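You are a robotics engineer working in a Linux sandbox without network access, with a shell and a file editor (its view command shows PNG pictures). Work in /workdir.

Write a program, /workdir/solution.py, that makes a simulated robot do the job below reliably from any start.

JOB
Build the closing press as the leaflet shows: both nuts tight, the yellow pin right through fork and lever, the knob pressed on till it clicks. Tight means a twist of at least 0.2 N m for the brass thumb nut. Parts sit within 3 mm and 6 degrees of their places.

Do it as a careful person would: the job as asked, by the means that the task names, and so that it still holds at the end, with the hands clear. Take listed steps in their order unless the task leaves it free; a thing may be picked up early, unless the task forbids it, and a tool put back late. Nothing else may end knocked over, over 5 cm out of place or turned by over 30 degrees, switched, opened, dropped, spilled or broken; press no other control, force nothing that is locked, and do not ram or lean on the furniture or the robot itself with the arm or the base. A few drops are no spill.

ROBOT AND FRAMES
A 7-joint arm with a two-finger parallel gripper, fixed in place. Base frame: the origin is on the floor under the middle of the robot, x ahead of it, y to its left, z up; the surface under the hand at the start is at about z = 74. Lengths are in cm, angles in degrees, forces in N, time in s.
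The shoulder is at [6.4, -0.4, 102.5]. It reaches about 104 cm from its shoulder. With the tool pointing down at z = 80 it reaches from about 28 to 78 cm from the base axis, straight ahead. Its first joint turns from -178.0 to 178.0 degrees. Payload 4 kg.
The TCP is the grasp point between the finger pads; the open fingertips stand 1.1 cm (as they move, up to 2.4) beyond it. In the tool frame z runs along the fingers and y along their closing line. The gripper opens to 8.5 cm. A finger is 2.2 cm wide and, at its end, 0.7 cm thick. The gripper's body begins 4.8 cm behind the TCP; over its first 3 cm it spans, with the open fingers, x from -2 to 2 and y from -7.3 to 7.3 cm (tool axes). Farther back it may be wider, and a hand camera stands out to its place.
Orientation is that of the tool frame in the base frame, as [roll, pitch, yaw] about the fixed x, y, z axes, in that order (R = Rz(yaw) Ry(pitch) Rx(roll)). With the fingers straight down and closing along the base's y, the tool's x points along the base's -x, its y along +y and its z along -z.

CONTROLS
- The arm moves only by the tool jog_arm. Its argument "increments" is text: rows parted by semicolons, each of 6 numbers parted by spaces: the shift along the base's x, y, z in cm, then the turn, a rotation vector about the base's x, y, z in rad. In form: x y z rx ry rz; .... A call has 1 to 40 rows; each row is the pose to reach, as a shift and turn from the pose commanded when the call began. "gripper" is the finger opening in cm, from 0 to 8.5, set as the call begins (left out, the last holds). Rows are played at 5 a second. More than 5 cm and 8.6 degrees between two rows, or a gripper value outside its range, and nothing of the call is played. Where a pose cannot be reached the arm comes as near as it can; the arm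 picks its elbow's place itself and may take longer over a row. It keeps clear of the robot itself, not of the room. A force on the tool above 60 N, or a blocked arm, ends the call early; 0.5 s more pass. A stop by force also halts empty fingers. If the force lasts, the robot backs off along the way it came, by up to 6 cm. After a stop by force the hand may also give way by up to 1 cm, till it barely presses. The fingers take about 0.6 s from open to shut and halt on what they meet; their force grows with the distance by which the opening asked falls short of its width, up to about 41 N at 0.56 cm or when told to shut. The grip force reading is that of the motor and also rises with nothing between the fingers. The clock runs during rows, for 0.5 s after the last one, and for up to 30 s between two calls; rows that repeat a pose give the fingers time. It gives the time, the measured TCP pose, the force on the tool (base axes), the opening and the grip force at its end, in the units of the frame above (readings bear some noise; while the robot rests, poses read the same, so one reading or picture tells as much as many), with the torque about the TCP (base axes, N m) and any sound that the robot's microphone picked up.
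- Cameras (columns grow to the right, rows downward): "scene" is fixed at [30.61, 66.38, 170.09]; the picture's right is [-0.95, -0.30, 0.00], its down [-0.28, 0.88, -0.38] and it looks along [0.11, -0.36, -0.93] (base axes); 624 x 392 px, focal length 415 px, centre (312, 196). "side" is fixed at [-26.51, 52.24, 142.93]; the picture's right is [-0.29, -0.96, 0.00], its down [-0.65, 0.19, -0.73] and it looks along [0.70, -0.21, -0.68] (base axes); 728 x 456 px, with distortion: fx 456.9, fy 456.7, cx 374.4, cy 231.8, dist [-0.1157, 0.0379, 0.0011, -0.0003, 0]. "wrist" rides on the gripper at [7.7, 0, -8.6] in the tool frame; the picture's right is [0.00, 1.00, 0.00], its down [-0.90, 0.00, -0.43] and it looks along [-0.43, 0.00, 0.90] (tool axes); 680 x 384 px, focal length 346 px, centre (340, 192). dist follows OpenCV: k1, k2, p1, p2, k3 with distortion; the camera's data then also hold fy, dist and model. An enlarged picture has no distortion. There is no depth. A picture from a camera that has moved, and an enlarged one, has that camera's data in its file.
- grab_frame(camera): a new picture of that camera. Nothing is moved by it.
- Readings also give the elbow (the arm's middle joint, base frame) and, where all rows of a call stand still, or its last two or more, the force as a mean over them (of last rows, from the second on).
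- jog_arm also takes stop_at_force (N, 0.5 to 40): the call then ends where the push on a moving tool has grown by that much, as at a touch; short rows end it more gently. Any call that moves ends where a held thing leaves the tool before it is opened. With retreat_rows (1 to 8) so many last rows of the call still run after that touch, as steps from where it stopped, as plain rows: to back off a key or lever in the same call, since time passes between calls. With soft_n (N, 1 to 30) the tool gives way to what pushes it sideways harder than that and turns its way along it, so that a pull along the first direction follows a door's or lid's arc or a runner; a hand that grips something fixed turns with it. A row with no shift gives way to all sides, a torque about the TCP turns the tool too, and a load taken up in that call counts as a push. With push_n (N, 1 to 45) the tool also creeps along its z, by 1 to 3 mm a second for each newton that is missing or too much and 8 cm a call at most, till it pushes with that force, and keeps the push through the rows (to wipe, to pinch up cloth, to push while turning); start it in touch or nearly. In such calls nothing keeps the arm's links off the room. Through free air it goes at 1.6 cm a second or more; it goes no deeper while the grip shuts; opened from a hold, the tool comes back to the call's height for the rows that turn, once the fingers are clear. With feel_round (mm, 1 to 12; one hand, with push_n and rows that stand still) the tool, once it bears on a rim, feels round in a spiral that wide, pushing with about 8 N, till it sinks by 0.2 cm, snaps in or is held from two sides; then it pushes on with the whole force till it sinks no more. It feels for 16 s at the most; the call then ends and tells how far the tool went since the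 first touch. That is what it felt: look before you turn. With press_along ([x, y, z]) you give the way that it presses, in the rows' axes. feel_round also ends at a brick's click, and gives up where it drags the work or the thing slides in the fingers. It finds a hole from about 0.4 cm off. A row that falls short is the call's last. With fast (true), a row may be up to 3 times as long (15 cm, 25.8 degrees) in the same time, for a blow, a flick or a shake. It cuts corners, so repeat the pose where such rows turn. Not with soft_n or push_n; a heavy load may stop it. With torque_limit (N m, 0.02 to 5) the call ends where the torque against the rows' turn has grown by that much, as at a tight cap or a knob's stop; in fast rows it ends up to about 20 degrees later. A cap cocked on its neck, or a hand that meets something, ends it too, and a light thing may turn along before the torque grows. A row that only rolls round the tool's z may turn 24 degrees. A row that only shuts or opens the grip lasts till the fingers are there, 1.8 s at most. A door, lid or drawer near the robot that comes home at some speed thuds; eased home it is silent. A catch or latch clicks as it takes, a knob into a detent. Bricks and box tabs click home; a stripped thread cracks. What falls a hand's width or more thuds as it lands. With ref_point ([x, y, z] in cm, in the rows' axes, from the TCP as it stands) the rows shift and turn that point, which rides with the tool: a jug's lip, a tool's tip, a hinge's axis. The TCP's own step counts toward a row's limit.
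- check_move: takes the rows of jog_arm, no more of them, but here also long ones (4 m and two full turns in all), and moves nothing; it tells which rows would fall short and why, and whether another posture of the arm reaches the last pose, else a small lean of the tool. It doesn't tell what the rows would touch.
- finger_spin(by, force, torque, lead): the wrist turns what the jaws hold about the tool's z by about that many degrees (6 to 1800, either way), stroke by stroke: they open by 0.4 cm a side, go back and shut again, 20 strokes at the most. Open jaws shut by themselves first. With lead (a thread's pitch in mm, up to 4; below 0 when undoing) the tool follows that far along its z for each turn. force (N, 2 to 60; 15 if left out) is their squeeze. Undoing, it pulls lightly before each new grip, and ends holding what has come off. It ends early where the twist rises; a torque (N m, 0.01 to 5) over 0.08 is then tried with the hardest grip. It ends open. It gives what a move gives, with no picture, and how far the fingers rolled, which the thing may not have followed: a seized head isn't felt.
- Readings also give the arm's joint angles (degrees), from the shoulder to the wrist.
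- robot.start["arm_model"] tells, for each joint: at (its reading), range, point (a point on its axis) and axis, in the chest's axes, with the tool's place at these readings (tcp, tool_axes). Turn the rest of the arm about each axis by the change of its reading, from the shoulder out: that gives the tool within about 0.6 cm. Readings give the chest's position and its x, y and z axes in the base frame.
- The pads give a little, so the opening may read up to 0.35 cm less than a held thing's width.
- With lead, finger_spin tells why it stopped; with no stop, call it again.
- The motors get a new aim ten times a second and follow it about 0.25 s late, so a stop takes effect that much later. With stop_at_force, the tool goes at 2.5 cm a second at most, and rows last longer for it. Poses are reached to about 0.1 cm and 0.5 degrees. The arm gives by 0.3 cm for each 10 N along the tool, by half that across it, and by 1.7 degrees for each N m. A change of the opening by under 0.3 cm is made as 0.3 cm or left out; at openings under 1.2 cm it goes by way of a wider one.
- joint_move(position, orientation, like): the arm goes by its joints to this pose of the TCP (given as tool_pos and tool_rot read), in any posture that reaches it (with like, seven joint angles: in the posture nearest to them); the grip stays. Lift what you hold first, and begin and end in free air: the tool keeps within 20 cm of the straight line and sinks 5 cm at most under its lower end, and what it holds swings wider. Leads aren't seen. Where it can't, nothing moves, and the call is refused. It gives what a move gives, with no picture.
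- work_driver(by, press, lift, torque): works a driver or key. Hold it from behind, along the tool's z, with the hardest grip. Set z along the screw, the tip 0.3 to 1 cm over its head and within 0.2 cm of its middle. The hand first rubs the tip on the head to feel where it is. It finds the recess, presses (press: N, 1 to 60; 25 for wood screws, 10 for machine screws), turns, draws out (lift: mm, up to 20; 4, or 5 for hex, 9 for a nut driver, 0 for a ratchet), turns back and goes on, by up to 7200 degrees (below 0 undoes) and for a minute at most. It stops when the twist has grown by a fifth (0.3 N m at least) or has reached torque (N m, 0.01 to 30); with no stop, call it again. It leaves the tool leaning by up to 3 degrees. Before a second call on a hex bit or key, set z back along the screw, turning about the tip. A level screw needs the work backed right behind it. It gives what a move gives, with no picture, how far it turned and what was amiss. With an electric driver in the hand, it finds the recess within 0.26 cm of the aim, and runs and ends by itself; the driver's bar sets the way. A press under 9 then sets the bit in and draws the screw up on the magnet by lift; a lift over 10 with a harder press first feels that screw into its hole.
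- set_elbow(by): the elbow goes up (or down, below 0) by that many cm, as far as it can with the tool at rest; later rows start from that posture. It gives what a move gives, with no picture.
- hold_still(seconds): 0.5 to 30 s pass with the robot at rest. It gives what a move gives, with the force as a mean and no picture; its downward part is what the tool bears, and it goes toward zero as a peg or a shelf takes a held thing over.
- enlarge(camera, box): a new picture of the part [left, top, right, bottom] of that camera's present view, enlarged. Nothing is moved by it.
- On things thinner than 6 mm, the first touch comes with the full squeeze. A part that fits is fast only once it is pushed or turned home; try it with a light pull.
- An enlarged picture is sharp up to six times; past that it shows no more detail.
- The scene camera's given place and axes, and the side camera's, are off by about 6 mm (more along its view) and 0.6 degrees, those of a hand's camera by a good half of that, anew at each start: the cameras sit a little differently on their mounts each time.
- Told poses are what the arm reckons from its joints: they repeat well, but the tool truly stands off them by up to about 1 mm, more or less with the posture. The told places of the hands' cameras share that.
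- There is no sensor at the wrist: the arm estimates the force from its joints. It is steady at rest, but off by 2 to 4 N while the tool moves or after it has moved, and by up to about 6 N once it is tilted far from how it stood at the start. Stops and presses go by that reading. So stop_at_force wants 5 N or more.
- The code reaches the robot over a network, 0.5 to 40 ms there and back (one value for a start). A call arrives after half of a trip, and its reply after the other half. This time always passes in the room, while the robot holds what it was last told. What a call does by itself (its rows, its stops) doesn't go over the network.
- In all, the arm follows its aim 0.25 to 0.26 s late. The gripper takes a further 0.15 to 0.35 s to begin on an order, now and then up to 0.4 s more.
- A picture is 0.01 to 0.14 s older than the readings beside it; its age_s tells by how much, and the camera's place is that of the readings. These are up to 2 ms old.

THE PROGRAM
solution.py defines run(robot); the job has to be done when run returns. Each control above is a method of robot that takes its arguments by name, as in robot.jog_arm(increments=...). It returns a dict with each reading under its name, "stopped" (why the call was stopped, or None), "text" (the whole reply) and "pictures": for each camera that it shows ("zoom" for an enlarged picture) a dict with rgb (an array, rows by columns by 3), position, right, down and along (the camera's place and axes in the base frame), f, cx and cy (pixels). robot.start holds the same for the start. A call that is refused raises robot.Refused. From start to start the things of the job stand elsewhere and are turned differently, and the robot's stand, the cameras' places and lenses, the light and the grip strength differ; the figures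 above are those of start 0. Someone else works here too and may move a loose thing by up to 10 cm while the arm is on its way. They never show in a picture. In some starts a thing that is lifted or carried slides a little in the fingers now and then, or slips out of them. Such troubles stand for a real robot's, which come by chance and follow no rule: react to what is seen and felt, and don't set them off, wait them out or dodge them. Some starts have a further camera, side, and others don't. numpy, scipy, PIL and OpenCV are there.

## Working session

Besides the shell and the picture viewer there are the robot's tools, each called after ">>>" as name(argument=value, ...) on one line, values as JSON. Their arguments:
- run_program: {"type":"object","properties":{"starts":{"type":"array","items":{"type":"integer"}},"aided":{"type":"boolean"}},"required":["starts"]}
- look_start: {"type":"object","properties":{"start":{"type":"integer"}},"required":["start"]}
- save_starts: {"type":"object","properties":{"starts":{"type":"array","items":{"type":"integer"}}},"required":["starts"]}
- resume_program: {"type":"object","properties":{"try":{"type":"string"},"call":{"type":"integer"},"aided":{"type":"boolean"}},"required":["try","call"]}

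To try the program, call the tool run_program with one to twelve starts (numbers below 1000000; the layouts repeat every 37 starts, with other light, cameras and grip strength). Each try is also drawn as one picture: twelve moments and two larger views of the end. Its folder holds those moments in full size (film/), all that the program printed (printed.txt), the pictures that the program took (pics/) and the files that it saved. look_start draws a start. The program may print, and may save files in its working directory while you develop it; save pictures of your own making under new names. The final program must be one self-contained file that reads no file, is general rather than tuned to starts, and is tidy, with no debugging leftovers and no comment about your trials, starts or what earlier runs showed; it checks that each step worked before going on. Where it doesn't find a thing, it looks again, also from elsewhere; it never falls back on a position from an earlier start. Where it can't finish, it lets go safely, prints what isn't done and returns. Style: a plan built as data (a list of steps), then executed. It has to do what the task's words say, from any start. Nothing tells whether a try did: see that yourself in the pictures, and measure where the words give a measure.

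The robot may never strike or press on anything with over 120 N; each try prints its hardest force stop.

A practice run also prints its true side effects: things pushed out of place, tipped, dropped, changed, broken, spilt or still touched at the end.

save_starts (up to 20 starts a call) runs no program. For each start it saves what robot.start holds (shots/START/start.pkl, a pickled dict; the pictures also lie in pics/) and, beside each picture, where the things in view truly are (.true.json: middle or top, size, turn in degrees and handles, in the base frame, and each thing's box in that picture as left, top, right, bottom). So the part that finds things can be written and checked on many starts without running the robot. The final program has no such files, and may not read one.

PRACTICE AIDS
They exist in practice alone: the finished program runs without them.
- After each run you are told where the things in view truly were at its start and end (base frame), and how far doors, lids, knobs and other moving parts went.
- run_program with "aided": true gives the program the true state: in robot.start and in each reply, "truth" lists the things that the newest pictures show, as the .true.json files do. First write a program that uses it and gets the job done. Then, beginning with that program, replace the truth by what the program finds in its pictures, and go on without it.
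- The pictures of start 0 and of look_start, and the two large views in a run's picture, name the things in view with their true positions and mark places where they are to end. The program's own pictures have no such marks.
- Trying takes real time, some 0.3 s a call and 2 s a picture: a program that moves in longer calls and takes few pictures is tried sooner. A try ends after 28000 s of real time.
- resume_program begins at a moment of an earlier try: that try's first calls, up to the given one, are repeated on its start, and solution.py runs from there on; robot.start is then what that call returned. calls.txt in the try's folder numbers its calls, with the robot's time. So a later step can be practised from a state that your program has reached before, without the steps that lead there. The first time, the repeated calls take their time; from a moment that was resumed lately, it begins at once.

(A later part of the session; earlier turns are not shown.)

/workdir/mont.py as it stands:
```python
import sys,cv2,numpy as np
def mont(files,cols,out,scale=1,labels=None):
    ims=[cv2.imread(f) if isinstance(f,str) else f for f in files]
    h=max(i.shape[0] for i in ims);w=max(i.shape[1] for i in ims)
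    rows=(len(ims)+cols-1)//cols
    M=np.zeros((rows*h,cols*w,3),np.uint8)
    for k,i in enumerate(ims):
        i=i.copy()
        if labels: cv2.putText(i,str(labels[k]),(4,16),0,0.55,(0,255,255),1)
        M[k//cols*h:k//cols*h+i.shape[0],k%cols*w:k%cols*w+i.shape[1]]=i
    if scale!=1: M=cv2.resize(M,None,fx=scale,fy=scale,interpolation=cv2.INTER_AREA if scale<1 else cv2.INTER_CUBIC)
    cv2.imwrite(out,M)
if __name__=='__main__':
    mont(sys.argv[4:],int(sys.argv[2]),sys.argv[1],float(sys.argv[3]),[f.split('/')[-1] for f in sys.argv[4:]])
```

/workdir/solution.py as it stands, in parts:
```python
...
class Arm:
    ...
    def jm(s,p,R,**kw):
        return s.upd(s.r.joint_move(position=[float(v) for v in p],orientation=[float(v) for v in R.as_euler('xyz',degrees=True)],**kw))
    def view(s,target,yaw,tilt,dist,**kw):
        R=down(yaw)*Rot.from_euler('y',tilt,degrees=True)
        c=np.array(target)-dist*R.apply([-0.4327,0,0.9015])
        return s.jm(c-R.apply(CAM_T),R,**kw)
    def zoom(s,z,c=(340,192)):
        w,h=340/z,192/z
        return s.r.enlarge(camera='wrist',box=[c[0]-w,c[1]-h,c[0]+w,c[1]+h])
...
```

```bash
cd /workdir; head -48 runs/007_start3/printed.txt | sed 's/array//g' | cut -c1-190; python3 mont.py v/a.png 3 0.9 $(ls runs/007_start3/pics/*zoom.png)
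```

```text
jm 13.0 [35.99, 36.0, 100.03] [-179.9, -0.1, -59.8] (([-0.01,  0.  ,  0.03]), ([-0.04, -0.14,  0.2 ])) F [1.4, -0.6, -0.4] [0.19, 0.24, 0.09] 8.52 0.1 None
corr 13.7 [35.98, 36.0, 100.02] [-179.9, -0.1, -60.3] (([-0.02,  0.  ,  0.02]), ([-0.04, -0.14, -0.3 ])) F [1.2, -0.4, 0.1] [0.17, 0.24, 0.07] 8.52 0.1 None
corr 14.4 [36.03, 36.01, 99.98] [179.8, 0.4, -59.8] (([ 0.03,  0.01, -0.02]), ([0.25, 0.37, 0.2 ])) F [2.2, -0.3, -0.2] [0.11, 0.37, 0.0] 8.52 0.0 None
corr 15.2 [36.04, 35.99, 99.99] [-179.9, -0.1, -59.8] (([ 0.04, -0.01, -0.01]), ([-0.04, -0.14,  0.2 ])) F [1.7, -0.1, -0.6] [0.09, 0.35, -0.05] 8.52 0.0 None
hold 16.7 [36.04, 35.99, 100.0] [-179.9, 0.0, -59.8] (([ 0.04, -0.01,  0.  ]), ([ 0.05, -0.09,  0.2 ])) F [1.8, -0.3, -0.7] [0.12, 0.36, -0.04] 8.52 0.1 None
down 18.0 [36.01, 37.51, 83.94] [179.6, -0.2, -60.3] (([ 0.01,  0.01, -0.06]), ([-0.37,  0.25, -0.3 ])) F [0.2, -0.2, -0.5] [0.12, 0.06, 0.0] 8.52 0.0 None
hold 19.0 [36.01, 37.5, 83.98] [179.7, -0.1, -60.3] (([ 0.01,  0.  , -0.02]), ([-0.24,  0.21, -0.3 ])) F [0.5, -0.1, -0.4] [0.11, 0.09, 0.03] 8.52 0.0 None
corr 19.7 [36.01, 37.49, 83.97] [-179.9, 0.2, -59.8] (([ 0.01, -0.01, -0.03]), ([0.22, 0.01, 0.2 ])) F [0.5, 0.0, -0.9] [0.0, 0.24, 0.01] 8.52 0.1 None
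corr 20.4 [35.87, 37.49, 84.02] [-179.9, -0.3, -60.2] (([-0.13, -0.01,  0.02]), ([-0.21, -0.24, -0.2 ])) F [0.8, 0.4, -0.4] [0.01, 0.32, -0.06] 8.52 0.0 None
corr 21.2 [36.04, 37.54, 84.03] [-179.9, -0.2, -60.2] (([0.04, 0.04, 0.03]), ([-0.12, -0.19, -0.2 ])) F [1.6, 0.3, -0.6] [0.01, 0.36, -0.03] 8.52 0.0 None
x+.03 21.9 [36.12, 37.52, 84.01] [-179.9, -0.2, -60.2] (([0.12, 0.02, 0.01]), ([-0.12, -0.19, -0.2 ])) F [1.1, 0.1, -1.0] [0.06, 0.29, 0.02] 8.52 0.1 None
x+.03 22.6 [36.11, 37.52, 84.0] [-179.9, -0.3, -60.2] (([0.11, 0.02, 0.  ]), ([-0.21, -0.24, -0.2 ])) F [1.0, 0.1, -0.9] [0.06, 0.27, 0.01] 8.52 0.0 None
x+.03 23.3 [36.12, 37.52, 84.01] [-179.9, -0.3, -60.2] (([0.12, 0.02, 0.01]), ([-0.21, -0.24, -0.2 ])) F [0.9, 0.2, -1.0] [0.05, 0.27, 0.02] 8.52 0.1 None
x+.03 24.0 [36.21, 37.48, 84.02] [-179.9, -0.2, -60.2] (([ 0.21, -0.02,  0.02]), ([-0.12, -0.19, -0.2 ])) F [0.7, -0.3, -0.6] [0.09, 0.25, -0.04] 8.52 0.1 None
x+.03 24.7 [36.21, 37.48, 84.0] [-179.9, -0.3, -60.2] (([ 0.21, -0.02,  0.  ]), ([-0.21, -0.24, -0.2 ])) F [0.6, -0.2, -0.8] [0.08, 0.24, -0.03] 8.52 0.0 None
x-.03 25.5 [36.21, 37.48, 84.01] [-179.9, -0.3, -60.2] (([ 0.21, -0.02,  0.01]), ([-0.21, -0.24, -0.2 ])) F [0.7, -0.1, -0.7] [0.07, 0.23, -0.04] 8.52 0.1 None
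x-.03 26.2 [36.09, 37.51, 83.99] [-179.9, -0.3, -60.2] (([ 0.09,  0.01, -0.01]), ([-0.21, -0.24, -0.2 ])) F [0.9, -0.5, -0.4] [0.13, 0.24, -0.05] 8.52 0.0 None
x-.03 26.9 [36.09, 37.52, 84.01] [-179.9, -0.2, -60.2] (([0.09, 0.02, 0.01]), ([-0.12, -0.19, -0.2 ])) F [1.1, -0.3, -0.5] [0.12, 0.26, -0.05] 8.52 0.0 None
x-.03 27.6 [36.09, 37.52, 84.0] [-179.9, -0.3, -60.2] (([0.09, 0.02, 0.  ]), ([-0.21, -0.24, -0.2 ])) F [1.0, -0.5, -0.7] [0.15, 0.24, -0.04] 8.52 0.0 None
x-.03 28.3 [36.1, 37.51, 84.0] [-179.9, -0.3, -60.2] (([0.1 , 0.01, 0.  ]), ([-0.21, -0.24, -0.2 ])) F [1.0, -0.4, -0.5] [0.12, 0.25, -0.05] 8.52 0.0 None
zero 29.0 [36.1, 37.51, 84.0] [-179.9, -0.3, -60.2] (([0.1 , 0.01, 0.  ]), ([-0.21, -0.24, -0.2 ])) F [1.3, -0.4, -0.5] [0.13, 0.28, -0.06] 8.52 0.0 None
zero 29.8 [36.1, 37.51, 84.0] [-179.9, -0.3, -60.2] (([0.1 , 0.01, 0.  ]), ([-0.21, -0.24, -0.2 ])) F [1.0, -0.3, -0.6] [0.11, 0.25, -0.05] 8.52 0.1 None
zero 30.5 [36.09, 37.51, 84.0] [-179.9, -0.3, -60.2] (([0.09, 0.01, 0.  ]), ([-0.21, -0.24, -0.2 ])) F [1.0, -0.2, -0.5] [0.09, 0.24, -0.05] 8.52 0.1 None
w8.5 31.4 [36.09, 37.52, 84.0] [-179.9, -0.3, -60.2] (([0.09, 0.02, 0.  ]), ([-0.21, -0.24, -0.2 ])) F [1.1, -0.6, -0.5] [0.16, 0.27, -0.05] 8.52 0.0 None
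w6 32.7 [36.06, 37.52, 84.0] [179.9, 0.0, -60.2] (([0.06, 0.02, 0.  ]), ([-0.05,  0.09, -0.2 ])) F [0.3, -0.2, -0.8] [-0.02, 0.14, -0.09] 6.0 0.0 None
w4 34.1 [36.06, 37.52, 84.0] [179.9, 0.0, -60.2] (([0.06, 0.02, 0.  ]), ([-0.05,  0.09, -0.2 ])) F [0.6, -0.3, -0.9] [-0.01, 0.17, -0.07] 3.99 0.0 None
w2 35.4 [36.06, 37.52, 84.0] [179.9, 0.0, -60.2] (([0.06, 0.02, 0.  ]), ([-0.05,  0.09, -0.2 ])) F [0.5, -0.2, -0.7] [-0.01, 0.16, -0.07] 2.01 0.0 None
w0 36.8 [36.06, 37.52, 84.0] [179.9, 0.0, -60.2] (([0.06, 0.02, 0.  ]), ([-0.05,  0.09, -0.2 ])) F [0.5, -0.2, -0.9] [-0.02, 0.16, -0.08] 0.0 32.6 None
z-1 37.5 [36.08, 37.46, 83.0] [179.9, 0.0, -60.2] (([ 0.08, -0.04, -1.  ]), ([-0.05,  0.09, -0.2 ])) F [0.7, 0.1, -0.5] [0.01, 0.2, 0.04] 0.0 32.9 None
z-1 38.2 [36.09, 37.53, 81.96] [179.9, 0.0, -60.2] (([ 0.09,  0.03, -2.04]), ([-0.05,  0.09, -0.2 ])) F [0.7, -0.1, -0.2] [-0.03, 0.19, 0.23] 0.0 33.1 None
z-1 39.0 [36.03, 37.5, 81.03] [179.9, 0.0, -60.2] (([ 0.03,  0.  , -2.97]), ([-0.05,  0.09, -0.2 ])) F [0.5, -0.2, 0.4] [0.01, 0.09, 0.25] 0.0 33.1 None
z-1 39.7 [36.1, 37.51, 80.04] [179.9, 0.0, -60.2] (([ 0.1 ,  0.01, -3.96]), ([-0.05,  0.09, -0.2 ])) F [1.0, -0.3, 0.6] [0.0, 0.09, 0.12] 0.0 32.9 None
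z-1 40.4 [36.09, 37.46, 78.98] [179.9, 0.0, -60.2] (([ 0.09, -0.04, -5.02]), ([-0.05,  0.09, -0.2 ])) F [0.4, 0.4, 0.4] [-0.12, 0.04, 0.06] 0.0 33.0 None
pre 41.1 [36.03, 37.56, 77.51] [-180.0, 0.1, -59.6]  F [1.1, 0.9, 0.9] [-0.22, 0.1, 0.02] 0.0 33.1 None
touch w0 44.9 [35.97, 37.59, 76.37] [180.0, 0.0, -59.7]  F [0.7, 0.7, 1.3] [-0.14, 0.08, 0.06] 0.0 32.8 stopped in row 16: the force on the tool changed by as much as was asked; the commande
hold 45.9 [35.96, 37.58, 76.37] [180.0, 0.1, -59.7]  F [0.7, 0.6, 1.2] [-0.14, 0.09, 0.07] 0.0 33.0 None
zero 46.6 [35.96, 37.58, 76.37] [180.0, 0.1, -59.7]  F [0.3, 0.6, 0.9] [-0.14, 0.06, 0.06] 0.0 32.9 None
z-.1 47.3 [35.96, 37.58, 76.36] [180.0, 0.0, -59.7]  F [0.1, 0.3, 3.2] [-0.17, 0.06, 0.06] 0.0 33.0 None
z-.1 48.0 [35.96, 37.58, 76.36] [180.0, 0.0, -59.7]  F [-0.4, -0.2, 5.2] [-0.19, 0.07, 0.06] 0.0 33.1 None
z-.1 48.8 [35.96, 37.58, 76.36] [180.0, 0.0, -59.7]  F [-0.7, -0.7, 7.3] [-0.21, 0.09, 0.05] 0.0 33.0 None
z+.3 49.5 [35.96, 37.58, 76.37] [180.0, 0.0, -59.7]  F [0.5, 0.5, 1.7] [-0.13, 0.07, 0.07] 0.0 32.8 None
z+.3 50.2 [35.93, 37.58, 76.64] [180.0, 0.1, -59.7]  F [0.2, 1.0, 0.6] [-0.08, 0.01, 0.02] 0.0 33.1 None
pre 51.6 [36.07, 37.5, 77.46] [179.9, 0.0, -60.1]  F [0.4, 0.5, 0.6] [0.02, 0.08, 0.14] 0.0 33.7 None
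touch w0 53.2 [36.02, 37.48, 76.36] [179.9, 0.0, -60.1]  F [0.2, 1.0, 0.3] [-0.04, 0.07, 0.07] 0.0 32.3 stopped in row 5: the force on the tool changed by as much as was asked; the commanded
time_s: 53.2
tool_pos: [36.02, 37.48, 76.36]
tool_rot: [179.9, 0.0, -60.1]
wrist_force: [0.2, 1.0, 0.3]
```

View /workdir/v/a.png

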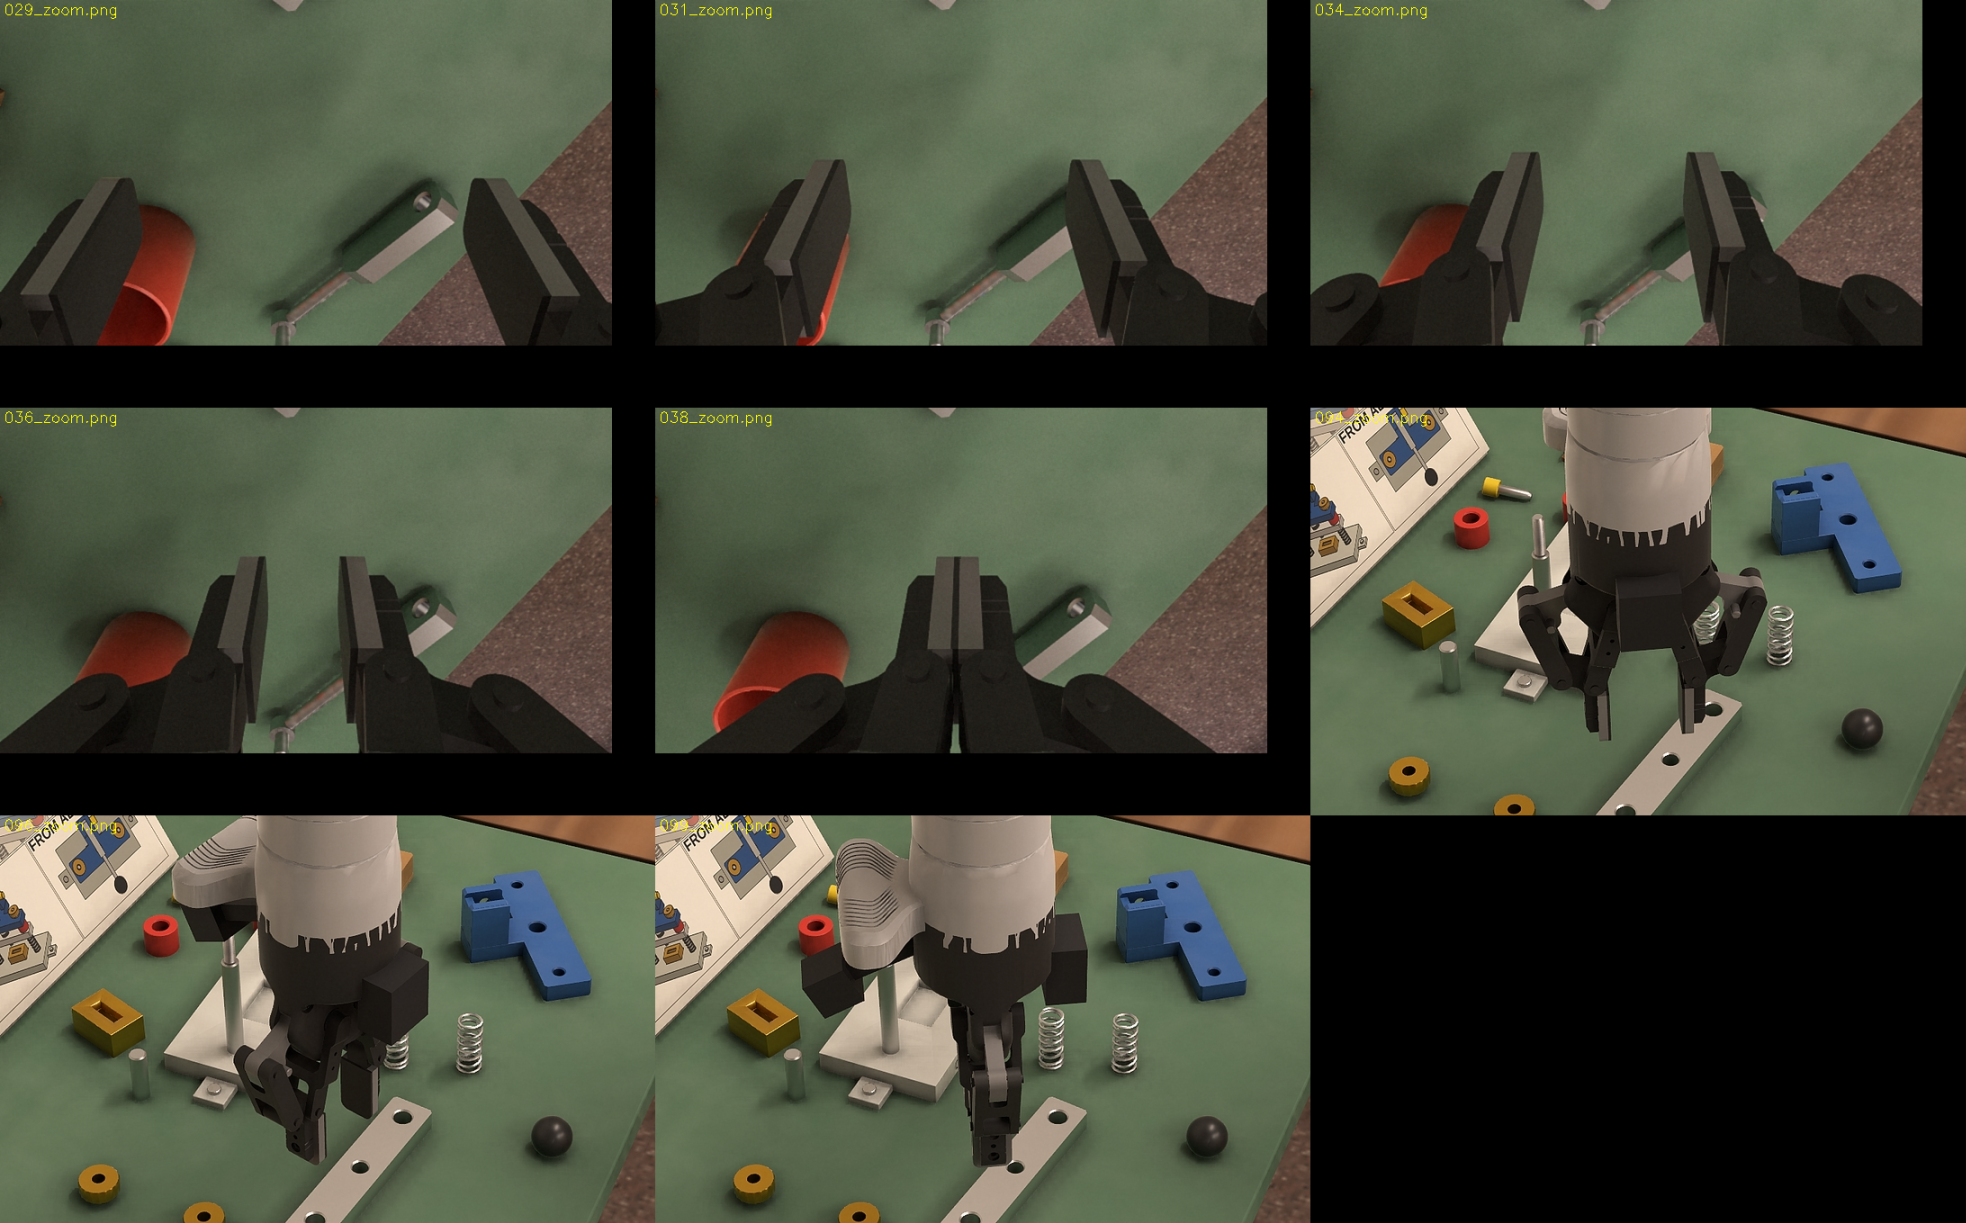

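```bash
cd /workdir
mkdir -p src; cat > src/10_geom.py <<'E'
import itertools
from collections import namedtuple

import cv2
import numpy as np
from scipy.spatial.transform import Rotation

# ---------------------------------------------------------------- poses

X, Y, Z = np.eye(3)


def pose(at=(0, 0, 0), turn=(0, 0, 0)):
    """4x4 pose from a place (cm) and a rotation vector (degrees)."""
    m = np.eye(4)
    m[:3, :3] = Rotation.from_rotvec(np.array(turn, float), degrees=True).as_matrix()
    m[:3, 3] = at
    return m


def inv(m):
    out = np.eye(4)
    out[:3, :3] = m[:3, :3].T
    out[:3, 3] = -m[:3, :3].T @ m[:3, 3]
    return out


def apply(m, points):
    return np.asarray(points, float) @ m[:3, :3].T + m[:3, 3]


def shifted(m, by):
    return pose(by) @ m


def turn_of(m):
    return Rotation.from_matrix(m[:3, :3]).as_rotvec(degrees=True)


def yaw_of(m):
    return np.degrees(np.arctan2(m[1, 0], m[0, 0]))


def wrap(angle, period=360):
    return (angle + period / 2) % period - period / 2


def unit(v):
    return v / (np.linalg.norm(v, axis=-1, keepdims=True) + 1e-12)


def angle_between(a, b):
    return np.degrees(np.arccos(np.clip(unit(a) @ unit(b), -1, 1)))


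# ---------------------------------------------------------------- shapes

class Solid:
    """A box, drum or ball along the axes of a part; `curved` lists the axes that are round."""

    def __init__(self, low, high, curved=(), colour=None, hole=False, drawn=True):
        low, high = np.array(low, float), np.array(high, float)
        self.mid, self.half = (low + high) / 2, (high - low) / 2
        self.curved = list(curved)
        self.flat = [i for i in range(3) if i not in curved]
        self.radius = self.half[self.curved[0]] if curved else 0.0
        self.colour, self.hole, self.drawn = colour, hole, drawn

    def distance(self, points):
        p = points - self.mid
        q = np.abs(p[:, self.flat]) - self.half[self.flat]
        if self.curved:
            q = np.c_[q, np.linalg.norm(p[:, self.curved], axis=1) - self.radius]
        return np.linalg.norm(np.maximum(q, 0), axis=1) + np.minimum(q.max(1), 0)

    def entry(self, eye, rays, grow=0.0):
        """Where along each ray from the eye the solid begins (inf for a miss)."""
        o = eye - self.mid
        near, far = np.zeros(len(rays)), np.full(len(rays), np.inf)
        for i in self.flat:
            d = np.where(np.abs(rays[:, i]) < 1e-9, 1e-9, rays[:, i])
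            a, b = (-self.half[i] - grow - o[i]) / d, (self.half[i] + grow - o[i]) / d
            near, far = np.maximum(near, np.minimum(a, b)), np.minimum(far, np.maximum(a, b))
        if self.curved:
            d, c = rays[:, self.curved], o[self.curved]
            a, b = (d * d).sum(1) + 1e-12, d @ c
            disc = b * b - a * (c @ c - (self.radius + grow) ** 2)
            root = np.sqrt(np.maximum(disc, 0))
            near = np.maximum(near, (-b - root) / a)
            far = np.where(disc > 0, np.minimum(far, (-b + root) / a), -1)
        return np.where(near < far, near, np.inf)

    def outline(self, eye, step):
        """Points and directions of the edges, with the contours that a curved face shows to the eye."""
        def spread(length):
            n = max(1, int(length / step))
            return (np.arange(n) + 0.5) / n

        def line(centre, i):
            along = (2 * spread(2 * self.half[i]) - 1) * self.half[i]
            return centre + np.outer(along, np.eye(3)[i]), np.tile(np.eye(3)[i], (len(along), 1))

        def ring(centre, a, b, radius):
            t = 2 * np.pi * spread(max(2 * np.pi * radius, 12 * step))[:, None]
            return centre + radius * (np.cos(t) * a + np.sin(t) * b), np.cos(t) * b - np.sin(t) * a

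        axes, out = np.eye(3), []
        if not self.curved:
            for i in range(3):
                j, k = (i + 1) % 3, (i + 2) % 3
                for a, b in itertools.product((-1, 1), repeat=2):
                    out.append(line(self.mid + a * self.half[j] * axes[j] + b * self.half[k] * axes[k], i))
        else:
            to_eye = eye - self.mid
            to_eye[self.flat] = 0
            sine = min(self.radius / (np.linalg.norm(to_eye) + 1e-9), 1)
            centre = self.mid + unit(to_eye) * self.radius * sine
            radius = self.radius * np.sqrt(1 - sine ** 2)
            if self.flat:
                i = self.flat[0]
                for s in (-1, 1):
                    out.append(ring(self.mid + s * self.half[i] * axes[i], *axes[self.curved], self.radius))
                    if not self.hole and sine < 1:
                        out.append(line(centre + s * radius * unit(np.cross(axes[i], to_eye)), i))
            else:
                a = unit(np.cross(to_eye, [0.6, 0.8, 0]))
                out.append(ring(centre, a, unit(np.cross(to_eye, a)), radius))
        return np.vstack([p for p, _ in out]), np.vstack([t for _, t in out])


def box(x, y, z, colour=None, **kw):
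    """A single number stands for a span from minus it to plus it."""
    spans = [(-s, s) if np.isscalar(s) else s for s in (x, y, z)]
    return Solid([s[0] for s in spans], [s[1] for s in spans], colour=colour, **kw)


def drum(radius, span, colour=None, at=(0, 0), axis=2, **kw):
    curved = [i for i in range(3) if i != axis]
    low, high = np.zeros(3), np.zeros(3)
    low[curved], high[curved] = np.array(at) - radius, np.array(at) + radius
    low[axis], high[axis] = span
    return Solid(low, high, curved, colour, **kw)


def ball(radius, at, colour=None):
    return Solid(np.array(at) - radius, np.array(at) + radius, (0, 1, 2), colour)


class Body(namedtuple('Body', 'solids pose')):
    """A shape (a list of solids) at a pose."""

    def distance(self, points):
        local = apply(inv(self.pose), points)
        return np.min([s.distance(local) for s in self.solids if not s.hole], axis=0)

    def hides(self, eye, points, grow):
        back = inv(self.pose)
        eye, points = apply(back, eye), apply(back, points)
        return np.min([s.entry(eye, points - eye, grow) for s in self.solids if not s.hole], axis=0) < 1

    def outline(self, eye, step):
        """The edge points (own frame) that the body itself leaves in sight, and their directions."""
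        local_eye = apply(inv(self.pose), eye)
        points, tangents = [], []
        for solid in (s for s in self.solids if s.drawn):
            p, t = solid.outline(local_eye, step)
            keep = np.ones(len(p), bool)
            for other in self.solids:
                if other is not solid and not solid.hole and not other.hole:
                    keep &= other.distance(p) > 0.004
            points.append(p[keep])
            tangents.append(t[keep])
        points, tangents = np.vstack(points), np.vstack(tangents)
        seen = ~self.hides(eye, apply(self.pose, points), -0.012)
        return points[seen], tangents[seen]


E
cat > src/30_vision.py <<'E'
# ---------------------------------------------------------------- pictures

class View:
    """A picture with its camera. `mount` corrects the told place of the camera, in its own axes."""

    def __init__(self, picture, mount=None):
        self.rgb = np.ascontiguousarray(picture['rgb'])
        self.f, self.centre = picture['f'], np.array([picture['cx'], picture['cy']]) - 0.5
        self.size = np.array(self.rgb.shape[1::-1])
        self.told = pose(picture['position'])
        axes = np.column_stack([picture['right'], picture['down'], picture['along']])
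        self.told[:3, :3] = Rotation.from_matrix(axes).as_matrix()
        self.pose = self.told if mount is None else self.told @ mount
        self._slopes = None

    @property
    def eye(self):
        return self.pose[:3, 3]

    def project(self, points, camera=None):
        p = apply(inv(self.pose if camera is None else camera), points)
        return self.f * p[..., :2] / np.maximum(p[..., 2:], 0.1) + self.centre

    def rays(self, pixels):
        p = (np.asarray(pixels, float) - self.centre) / self.f
        return np.concatenate([p, np.ones_like(p[..., :1])], -1) @ self.pose[:3, :3].T

    def on_level(self, pixels, z):
        rays = self.rays(pixels)
        return self.eye + rays * (z - self.eye[2]) / np.minimum(rays[..., 2:], -1e-3)

    def shows(self, pixels, margin=3):
        return ((pixels > margin) & (pixels < self.size - 1 - margin)).all(-1)

    def scale(self, point):
        """Pixels to the cm at that point."""
        return self.f / max((point - self.eye) @ self.pose[:3, 2], 1)

    def edge_profiles(self, pixels, normals, reach):
        """Edge strength (in units of the picture's grain) along each normal, at every half pixel."""
        if self._slopes is None:
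            soft = cv2.GaussianBlur(np.sqrt(self.rgb.astype(np.float32) + 6), (0, 0), 0.9)
            slopes = [cv2.Sobel(soft, cv2.CV_32F, *d) for d in ((1, 0), (0, 1))]
            grain = max(np.median(np.linalg.norm(slopes[0][::3, ::3], axis=2)), 0.08)
            self._slopes = [s / grain for s in slopes]
        offsets = np.arange(-2 * reach, 2 * reach + 1) / 2
        tangents = normals[:, ::-1] * [1, -1]
        line = pixels[:, None] + offsets[:, None] * normals[:, None]
        gx, gy = (np.mean([sample(s, line + k * tangents[:, None]) for k in (-1.2, 0, 1.2)], axis=0)
                  for s in self._slopes)
        across, along = (np.linalg.norm(gx * d[:, :1, None] + gy * d[:, 1:, None], axis=2)
                         for d in (normals, tangents))
        return np.maximum(across - 0.6 * along, 0)


def sample(image, pixels):
    return cv2.remap(image, pixels.astype(np.float32), None, cv2.INTER_LINEAR, borderMode=cv2.BORDER_REPLICATE)


class Edges:
    """The outline of a body as a view should show it, and the edges found in the picture near to it."""

    def __init__(self, view, body, others=(), reach=4, count=400):
        self.view, self.reach = view, int(np.ceil(reach))
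        scale = view.scale(body.pose[:3, 3])
        step = max(3 / scale, sum(s.half.sum() for s in body.solids if s.drawn) * 3 / count)
        points, tangents = body.outline(view.eye, step)
        world = apply(body.pose, points)
        pixels = view.project(world)
        ahead = view.project(apply(body.pose, points + 0.01 * tangents)) - pixels
        keep = view.shows(pixels) & (np.linalg.norm(ahead, axis=1) > 0.002 * scale)
        for other in others:
            keep &= ~other.hides(view.eye, world, 0.03)
        self.points, self.pixels = points[keep], pixels[keep]
        self.normals = unit(ahead[keep])[:, ::-1] * [1, -1]
        self.peaks = np.zeros((len(self.points), 4 * self.reach + 1))
        self.offsets = self.peaks + np.arange(-2 * self.reach, 2 * self.reach + 1) / 2
        if len(self.points):
            g = view.edge_profiles(self.pixels, self.normals, self.reach)
            left, mid, right = g[:, :-2], g[:, 1:-1], g[:, 2:]
            top = (mid > left) & (mid >= right) & (mid > 2.0)
            self.peaks[:, 1:-1] = top * mid / (mid + 6)
            self.offsets[:, 1:-1] += top * 0.25 * (left - right) / np.minimum(left - 2 * mid + right, -1e-6)

    def travel(self, body_pose, camera=None):
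        """How far (pixels) each point lies along its normal with the body at that pose."""
        return ((self.view.project(apply(body_pose, self.points), camera) - self.pixels) * self.normals).sum(1)

    def support(self, travel, width):
        """Mean edge strength met by the outline, for each row of `travel`."""
        span = np.arange(-int(4 * width), int(4 * width) + 1)
        padded = np.pad(self.peaks, ((0, 0), (len(span), len(span))))
        spread = np.max([np.roll(padded, k, 1) * np.exp(-0.5 * (k / 2 / width) ** 2) for k in span], axis=0)
        index = np.clip(np.rint(2 * (travel + self.reach)).astype(int) + len(span), 0, spread.shape[1] - 1)
        return spread[np.arange(len(self.points)), index].sum(-1)

    def match(self, travel, width):
        """Offset and weight of the likeliest edge for each point."""
        likely = self.peaks / (1 + ((self.offsets - travel[:, None]) / width) ** 2) ** 2
        best = likely.argmax(1)
        rows = np.arange(len(best))
        return self.offsets[rows, best], likely[rows, best]


def jacobian(function, x, steps):
    base = function(x)
    return base, np.column_stack([(function(x + d) - base) / h for d, h in zip(np.diag(steps), steps)])


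def refine(edges, travel, x, spread, widths=(2.5, 1.5, 1.0, 0.8, 0.7, 0.7)):
    """Least squares on the matched edges; travel(x) lists each outline's travel, `spread` is the prior on x."""
    for width in widths:
        now, slope = jacobian(lambda v: np.concatenate(travel(v)), x, spread * 1e-3)
        found = [e.match(t, width) for e, t in zip(edges, travel(x))]
        goal, weight = (np.concatenate(column) for column in zip(*found))
        normal = slope.T @ (weight[:, None] * slope) + np.diag(1 / spread ** 2)
        x = x + np.linalg.solve(normal, slope.T @ (weight * (goal - now)) - x / spread ** 2)
    return x


Fit = namedtuple('Fit', 'pose score count')


def fit_body(views, body, spread, others=(), rounds=2, pivot=None):
    """Moves a body until its outline lies on the edges in the views.

    `spread` is how far it may be off: shifts (cm) and turns (degrees) along and about the axes of `pivot`.
    The score is the share of the outline that meets an edge.
    """
    spread = np.array(spread, float)
    free = spread > 0
    pivot = pose(body.pose[:3, 3]) if pivot is None else pivot
    start = inv(pivot) @ body.pose
    random = np.random.default_rng(0)

    def placed(x):
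        full = np.zeros(6)
        full[free] = x
        return pivot @ pose(full[:3], full[3:]) @ start

    size = max(np.linalg.norm(np.abs(apply(start, s.mid)) + s.half) for s in body.solids)
    slack = np.hypot(spread[:3].max(), np.radians(spread[3:].max()) * size)
    x, spread = np.zeros(free.sum()), spread[free]
    for attempt in range(rounds):
        wide = attempt == 0
        edges = [Edges(v, Body(body.solids, placed(x)), others,
                       np.clip(1.6 * slack * v.scale(pivot[:3, 3]), 4, 70) if wide else 5) for v in views]
        edges = [e for e in edges if len(e.points)]
        if sum(len(e.points) for e in edges) < 12:
            return Fit(body.pose, 0.0, 0)
        if wide:
            slopes = [jacobian(lambda v: e.travel(placed(v)), x, spread * 1e-3)[1] for e in edges]
            elite, noise = np.zeros((1, len(x))), np.diag(spread * 0.7)
            for width in np.geomspace(max(1.5, edges[0].reach / 10), 1.0, 5):
                tries = elite[random.integers(len(elite), size=1500)] + random.normal(size=(1500, len(x))) @ noise
                tries = np.vstack([elite, np.clip(tries, -1.5 * spread, 1.5 * spread)])
                merit = sum(e.support(tries @ s.T, width) for e, s in zip(edges, slopes))
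                elite = tries[np.argsort(-merit)[:24]]
                noise = 0.45 * np.linalg.cholesky(np.atleast_2d(np.cov(elite.T)) + np.diag((0.02 * spread) ** 2)).T
            x = elite[0]
        x = refine(edges, lambda v: [e.travel(placed(v)) for e in edges], x, spread)
    met = np.concatenate([e.match(e.travel(placed(x)), 1.6)[1] for e in edges])
    return Fit(placed(x), float(np.mean(np.minimum(met / 0.35, 1))), len(met))


E
cat > dev.py <<'E'
import glob,json,pickle,os,sys
import numpy as np
np.set_printoptions(precision=3,suppress=True,linewidth=170)
for _f in sorted(glob.glob('/workdir/src/*.py')): exec(compile(open(_f).read(),_f,'exec'))
from mont import mont
def loadpic(f):
    j=json.load(open(f[:-3]+'json')); j['rgb']=cv2.imread(f)[:,:,::-1].copy(); return j
def load(f,mount=None): return View(loadpic(f),mount)
def draw(view,bodies,others=(),k=1,im=None,col=(0,255,255)):
    if im is None: im=cv2.resize(view.rgb[:,:,::-1],None,fx=k,fy=k,interpolation=cv2.INTER_CUBIC)
    for b in bodies:
        e=Edges(view,b,others,3)
        if not len(e.points): continue
        o,w=e.match(np.zeros(len(e.points)),1.6)
        for p,ww in zip(e.pixels,w):
            cv2.circle(im,tuple(np.rint(((p+0.5)*k-0.5)*8).astype(int).tolist()),7,col if ww>0.2 else (255,0,255),-1,cv2.LINE_AA,3)
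    return im
E
cat > m1.py <<'E'
from dev import *
from scipy.optimize import least_squares
fs=sorted(glob.glob('runs/006_start3/pics/*zoom.png'))
V=[load(f) for f in fs[:8]]
def base(L=7.8,W=4.5,H=1.6,tx=10,ty=1.2,th=0.4,px=5.5,ps=9.2,pt=12.6,pr=0.6,tr=0.29,kx=2.3,ky=1.6):
    s=[box(L,W,(0,H)),box((L,tx),ty,(0,th)),box((-tx,-L),ty,(0,th)),box(kx,ky,(H-.6,H),hole=True)]
    for x in (-px,px): s+=[drum(pr,(H,ps),at=(x,0)),drum(0.4,(ps,pt-.15),at=(x,0),drawn=False),drum(tr,(pt-.15,pt),at=(x,0))]
    return s
ims=[]
for v in V:
    f=fit_body([v],Body(base(),pose((51,16,74),(0,0,-90))),(1,1,.5,0,0,4)); print(f.pose[:3,3],yaw_of(f.pose),f.score,f.count)
    ims.append(draw(v,[Body(base(),f.pose)],k=2)[100:700,350:1020])
mont(ims[:8],4,'v/a.png',0.75)
E
time python3 m1.py
```

```text
[50.887 15.552 74.125] -89.74864318974404 0.8801335245649342 549
[50.828 15.538 74.209] -89.74664108700739 0.8924475499847483 511
[50.786 15.478 74.202] -89.81042180920035 0.901802969764818 586
[50.838 15.371 74.141] -89.91157836175309 0.9586883282211575 543
[50.925 15.336 74.178] -89.78742764952436 0.8992837687467103 585
[50.999 15.383 74.229] -89.72165646163371 0.917412470145984 509
[50.988 15.403 74.115] -89.76872033136353 0.9250187974784462 577
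[50.795 15.363 74.143] -89.8646752735071 0.9406863157101413 390
real	0m2.445s
user	0m2.653s
sys	0m0.370s
```

View /workdir/v/a.png

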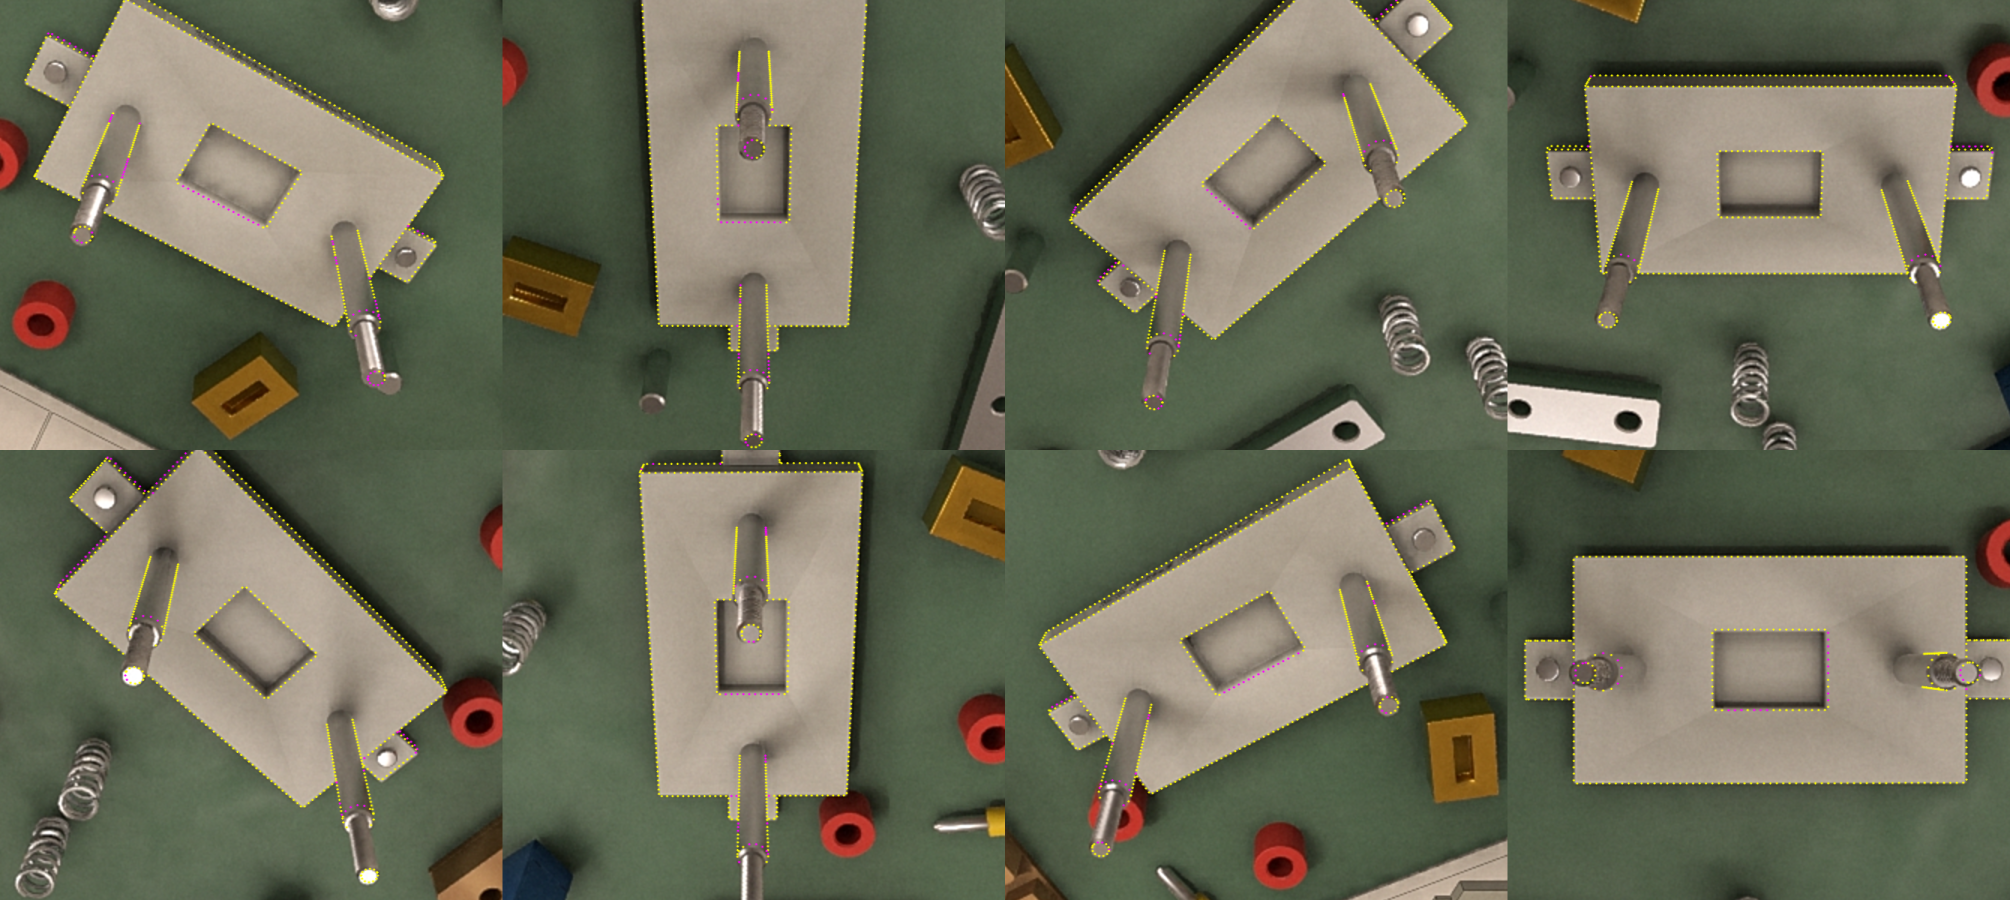

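```bash
cd /workdir; cat >> dev.py <<'E'
import inspect
def shape_fit(views,fn,P,pspread,mount=None,mspread=None,fixed=(),sig=0.1,iters=5,others=(),over={},per_view=0.0):
    names=[k for k in inspect.signature(fn).parameters if k not in fixed]
    allp={k:v.default for k,v in inspect.signature(fn).parameters.items()}; allp.update(over)
    d=np.array([allp[k] for k in names],float)
    mount=np.eye(4) if mount is None else mount
    ms=np.full(6,1e-5) if mspread is None else np.array(mspread,float)
    ps=np.maximum(np.array(pspread,float),1e-5)
    nv=len(views); offs=np.zeros((nv,3))
    for it in range(iters):
        S=fn(**{**allp,**dict(zip(names,d))})
        E=[];own=[];idx=[]
        for k,v in enumerate(views):
            v.pose=shifted(v.told@mount,offs[k])
            e=Edges(v,Body(S,P),others,8,900)
            if not len(e.points): continue
            D=np.array([np.abs(s.distance(e.points)) if s.drawn else np.full(len(e.points),9) for s in S]); j=D.argmin(0)
            E.append(e);idx.append(k); own.append((j,(e.points-np.array([s.mid for s in S])[j])/np.array([s.half for s in S])[j]))
        def travel(x):
            S2=fn(**{**allp,**dict(zip(names,d+x[12:12+len(d)]))}); mid=np.array([s.mid for s in S2]);half=np.array([s.half for s in S2])
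            P2=P@pose(x[:3],x[3:6]); M=mount@pose(x[6:9],x[9:12]); o=x[12+len(d):].reshape(-1,3)
            return [((e.view.project(apply(P2,mid[j]+half[j]*u),shifted(e.view.told@M,offs[k]+o[k]))-e.pixels)*e.normals).sum(1) for e,(j,u),k in zip(E,own,idx)]
        sp=np.r_[ps,ms,np.full(len(d),sig),np.full(3*nv,max(per_view,1e-5))]
        x=refine(E,travel,np.zeros(len(sp)),sp,(4,3,2,1.5,1) if it<2 else (1.5,1,0.8))
        P=P@pose(x[:3],x[3:6]); mount=mount@pose(x[6:9],x[9:12]); d=d+x[12:12+len(d)]; offs+=x[12+len(d):].reshape(-1,3)
    for k,v in enumerate(views): v.pose=shifted(v.told@mount,offs[k])
    print({k:round(float(a),3) for k,a in zip(names,d)}); print(' pose',P[:3,3],turn_of(P),'mount',mount[:3,3],turn_of(mount))
    if per_view: print(offs.T)
    return fn(**{**allp,**dict(zip(names,d))}),P,mount
E
cat > m1.py <<'E'
from dev import *
fs=sorted(glob.glob('runs/006_start3/pics/*zoom.png'))
V=[load(f) for f in fs[:10]]+[load(f'runs/005_start3/pics/{k}_zoom.png') for k in ('012','007')]
def base(L=7.8,W=4.5,H=1.6,tx=10,ty=1.2,th=0.4,px=5.5,ps=9.2,pt=12.6,pr=0.6,tr=0.29,kx=2.3,ky=1.6):
    s=[box(L,W,(0,H)),box((L,tx),ty,(0,th)),box((-tx,-L),ty,(0,th)),box(kx,ky,(H-.6,H),hole=True)]
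    for x in (-px,px): s+=[drum(pr,(H,ps),at=(x,0)),drum(0.4,(ps,pt-.15),at=(x,0),drawn=False),drum(tr,(pt-.15,pt),at=(x,0))]
    return s
S,P,M=shape_fit(V[:8],base,pose((50.9,15.45,74),(0,0,-89.8)),(1,1,0,0,0,2),None,(.3,.3,.3,.3,.3,.3),iters=6)
S,P,M=shape_fit(V,base,P,(1,1,0,0,0,2),M,(.3,.3,.3,.3,.3,.3),iters=6)
np.save('mount3.npy',M); np.save('base3.npy',P)
for v in V:
    f=fit_body([v],Body(S,P),(.3,.3,.3,0,0,1)); print(f.pose[:3,3]-P[:3,3],round(yaw_of(f.pose),2),round(f.score,2))
mont([draw(v,[Body(S,P)],k=1.5) for v in V[8:]],2,'v/a.png')
E
time python3 m1.py
```

```text
{'L': 8.028, 'W': 4.655, 'H': 1.525, 'tx': 10.278, 'ty': 1.229, 'th': 0.508, 'px': 5.656, 'ps': 9.62, 'pt': 12.97, 'pr': 0.603, 'tr': 0.308, 'kx': 2.3, 'ky': 1.6}
 pose [50.902 15.427 74.   ] [ -0.     0.   -89.18] mount [ 0.025 -0.169 -1.045] [-0.092 -0.14  -0.666]
{'L': 8.073, 'W': 4.677, 'H': 1.554, 'tx': 10.334, 'ty': 1.243, 'th': 0.527, 'px': 5.697, 'ps': 9.646, 'pt': 12.95, 'pr': 0.611, 'tr': 0.322, 'kx': 2.3, 'ky': 1.6}
 pose [50.889 15.433 74.   ] [ -0.      0.    -90.096] mount [ 0.323 -0.316 -1.258] [-0.318 -0.599  0.19 ]
[-0.024 -0.013 -0.023] -90.13 0.93
[0.019 0.012 0.056] -90.15 0.94
[-0.003  0.02   0.014] -90.13 0.92
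[ 0.018 -0.004  0.011] -90.11 0.96
[ 0.013 -0.011  0.034] -90.19 0.92
[0.02  0.008 0.069] -90.14 0.94
[-0.018 -0.079 -0.008] -90.02 0.96
[-0.009  0.036 -0.007] -90.0 0.98
[ 0.002  0.014 -0.165] -89.97 0.81
[-0.041  0.528 -0.204] -89.95 0.92
[-0.2   -0.172  0.498] -90.51 0.78
[-0.097  0.104  0.506] -89.86 0.81
real	0m6.038s
user	0m8.795s
sys	0m0.230s
```

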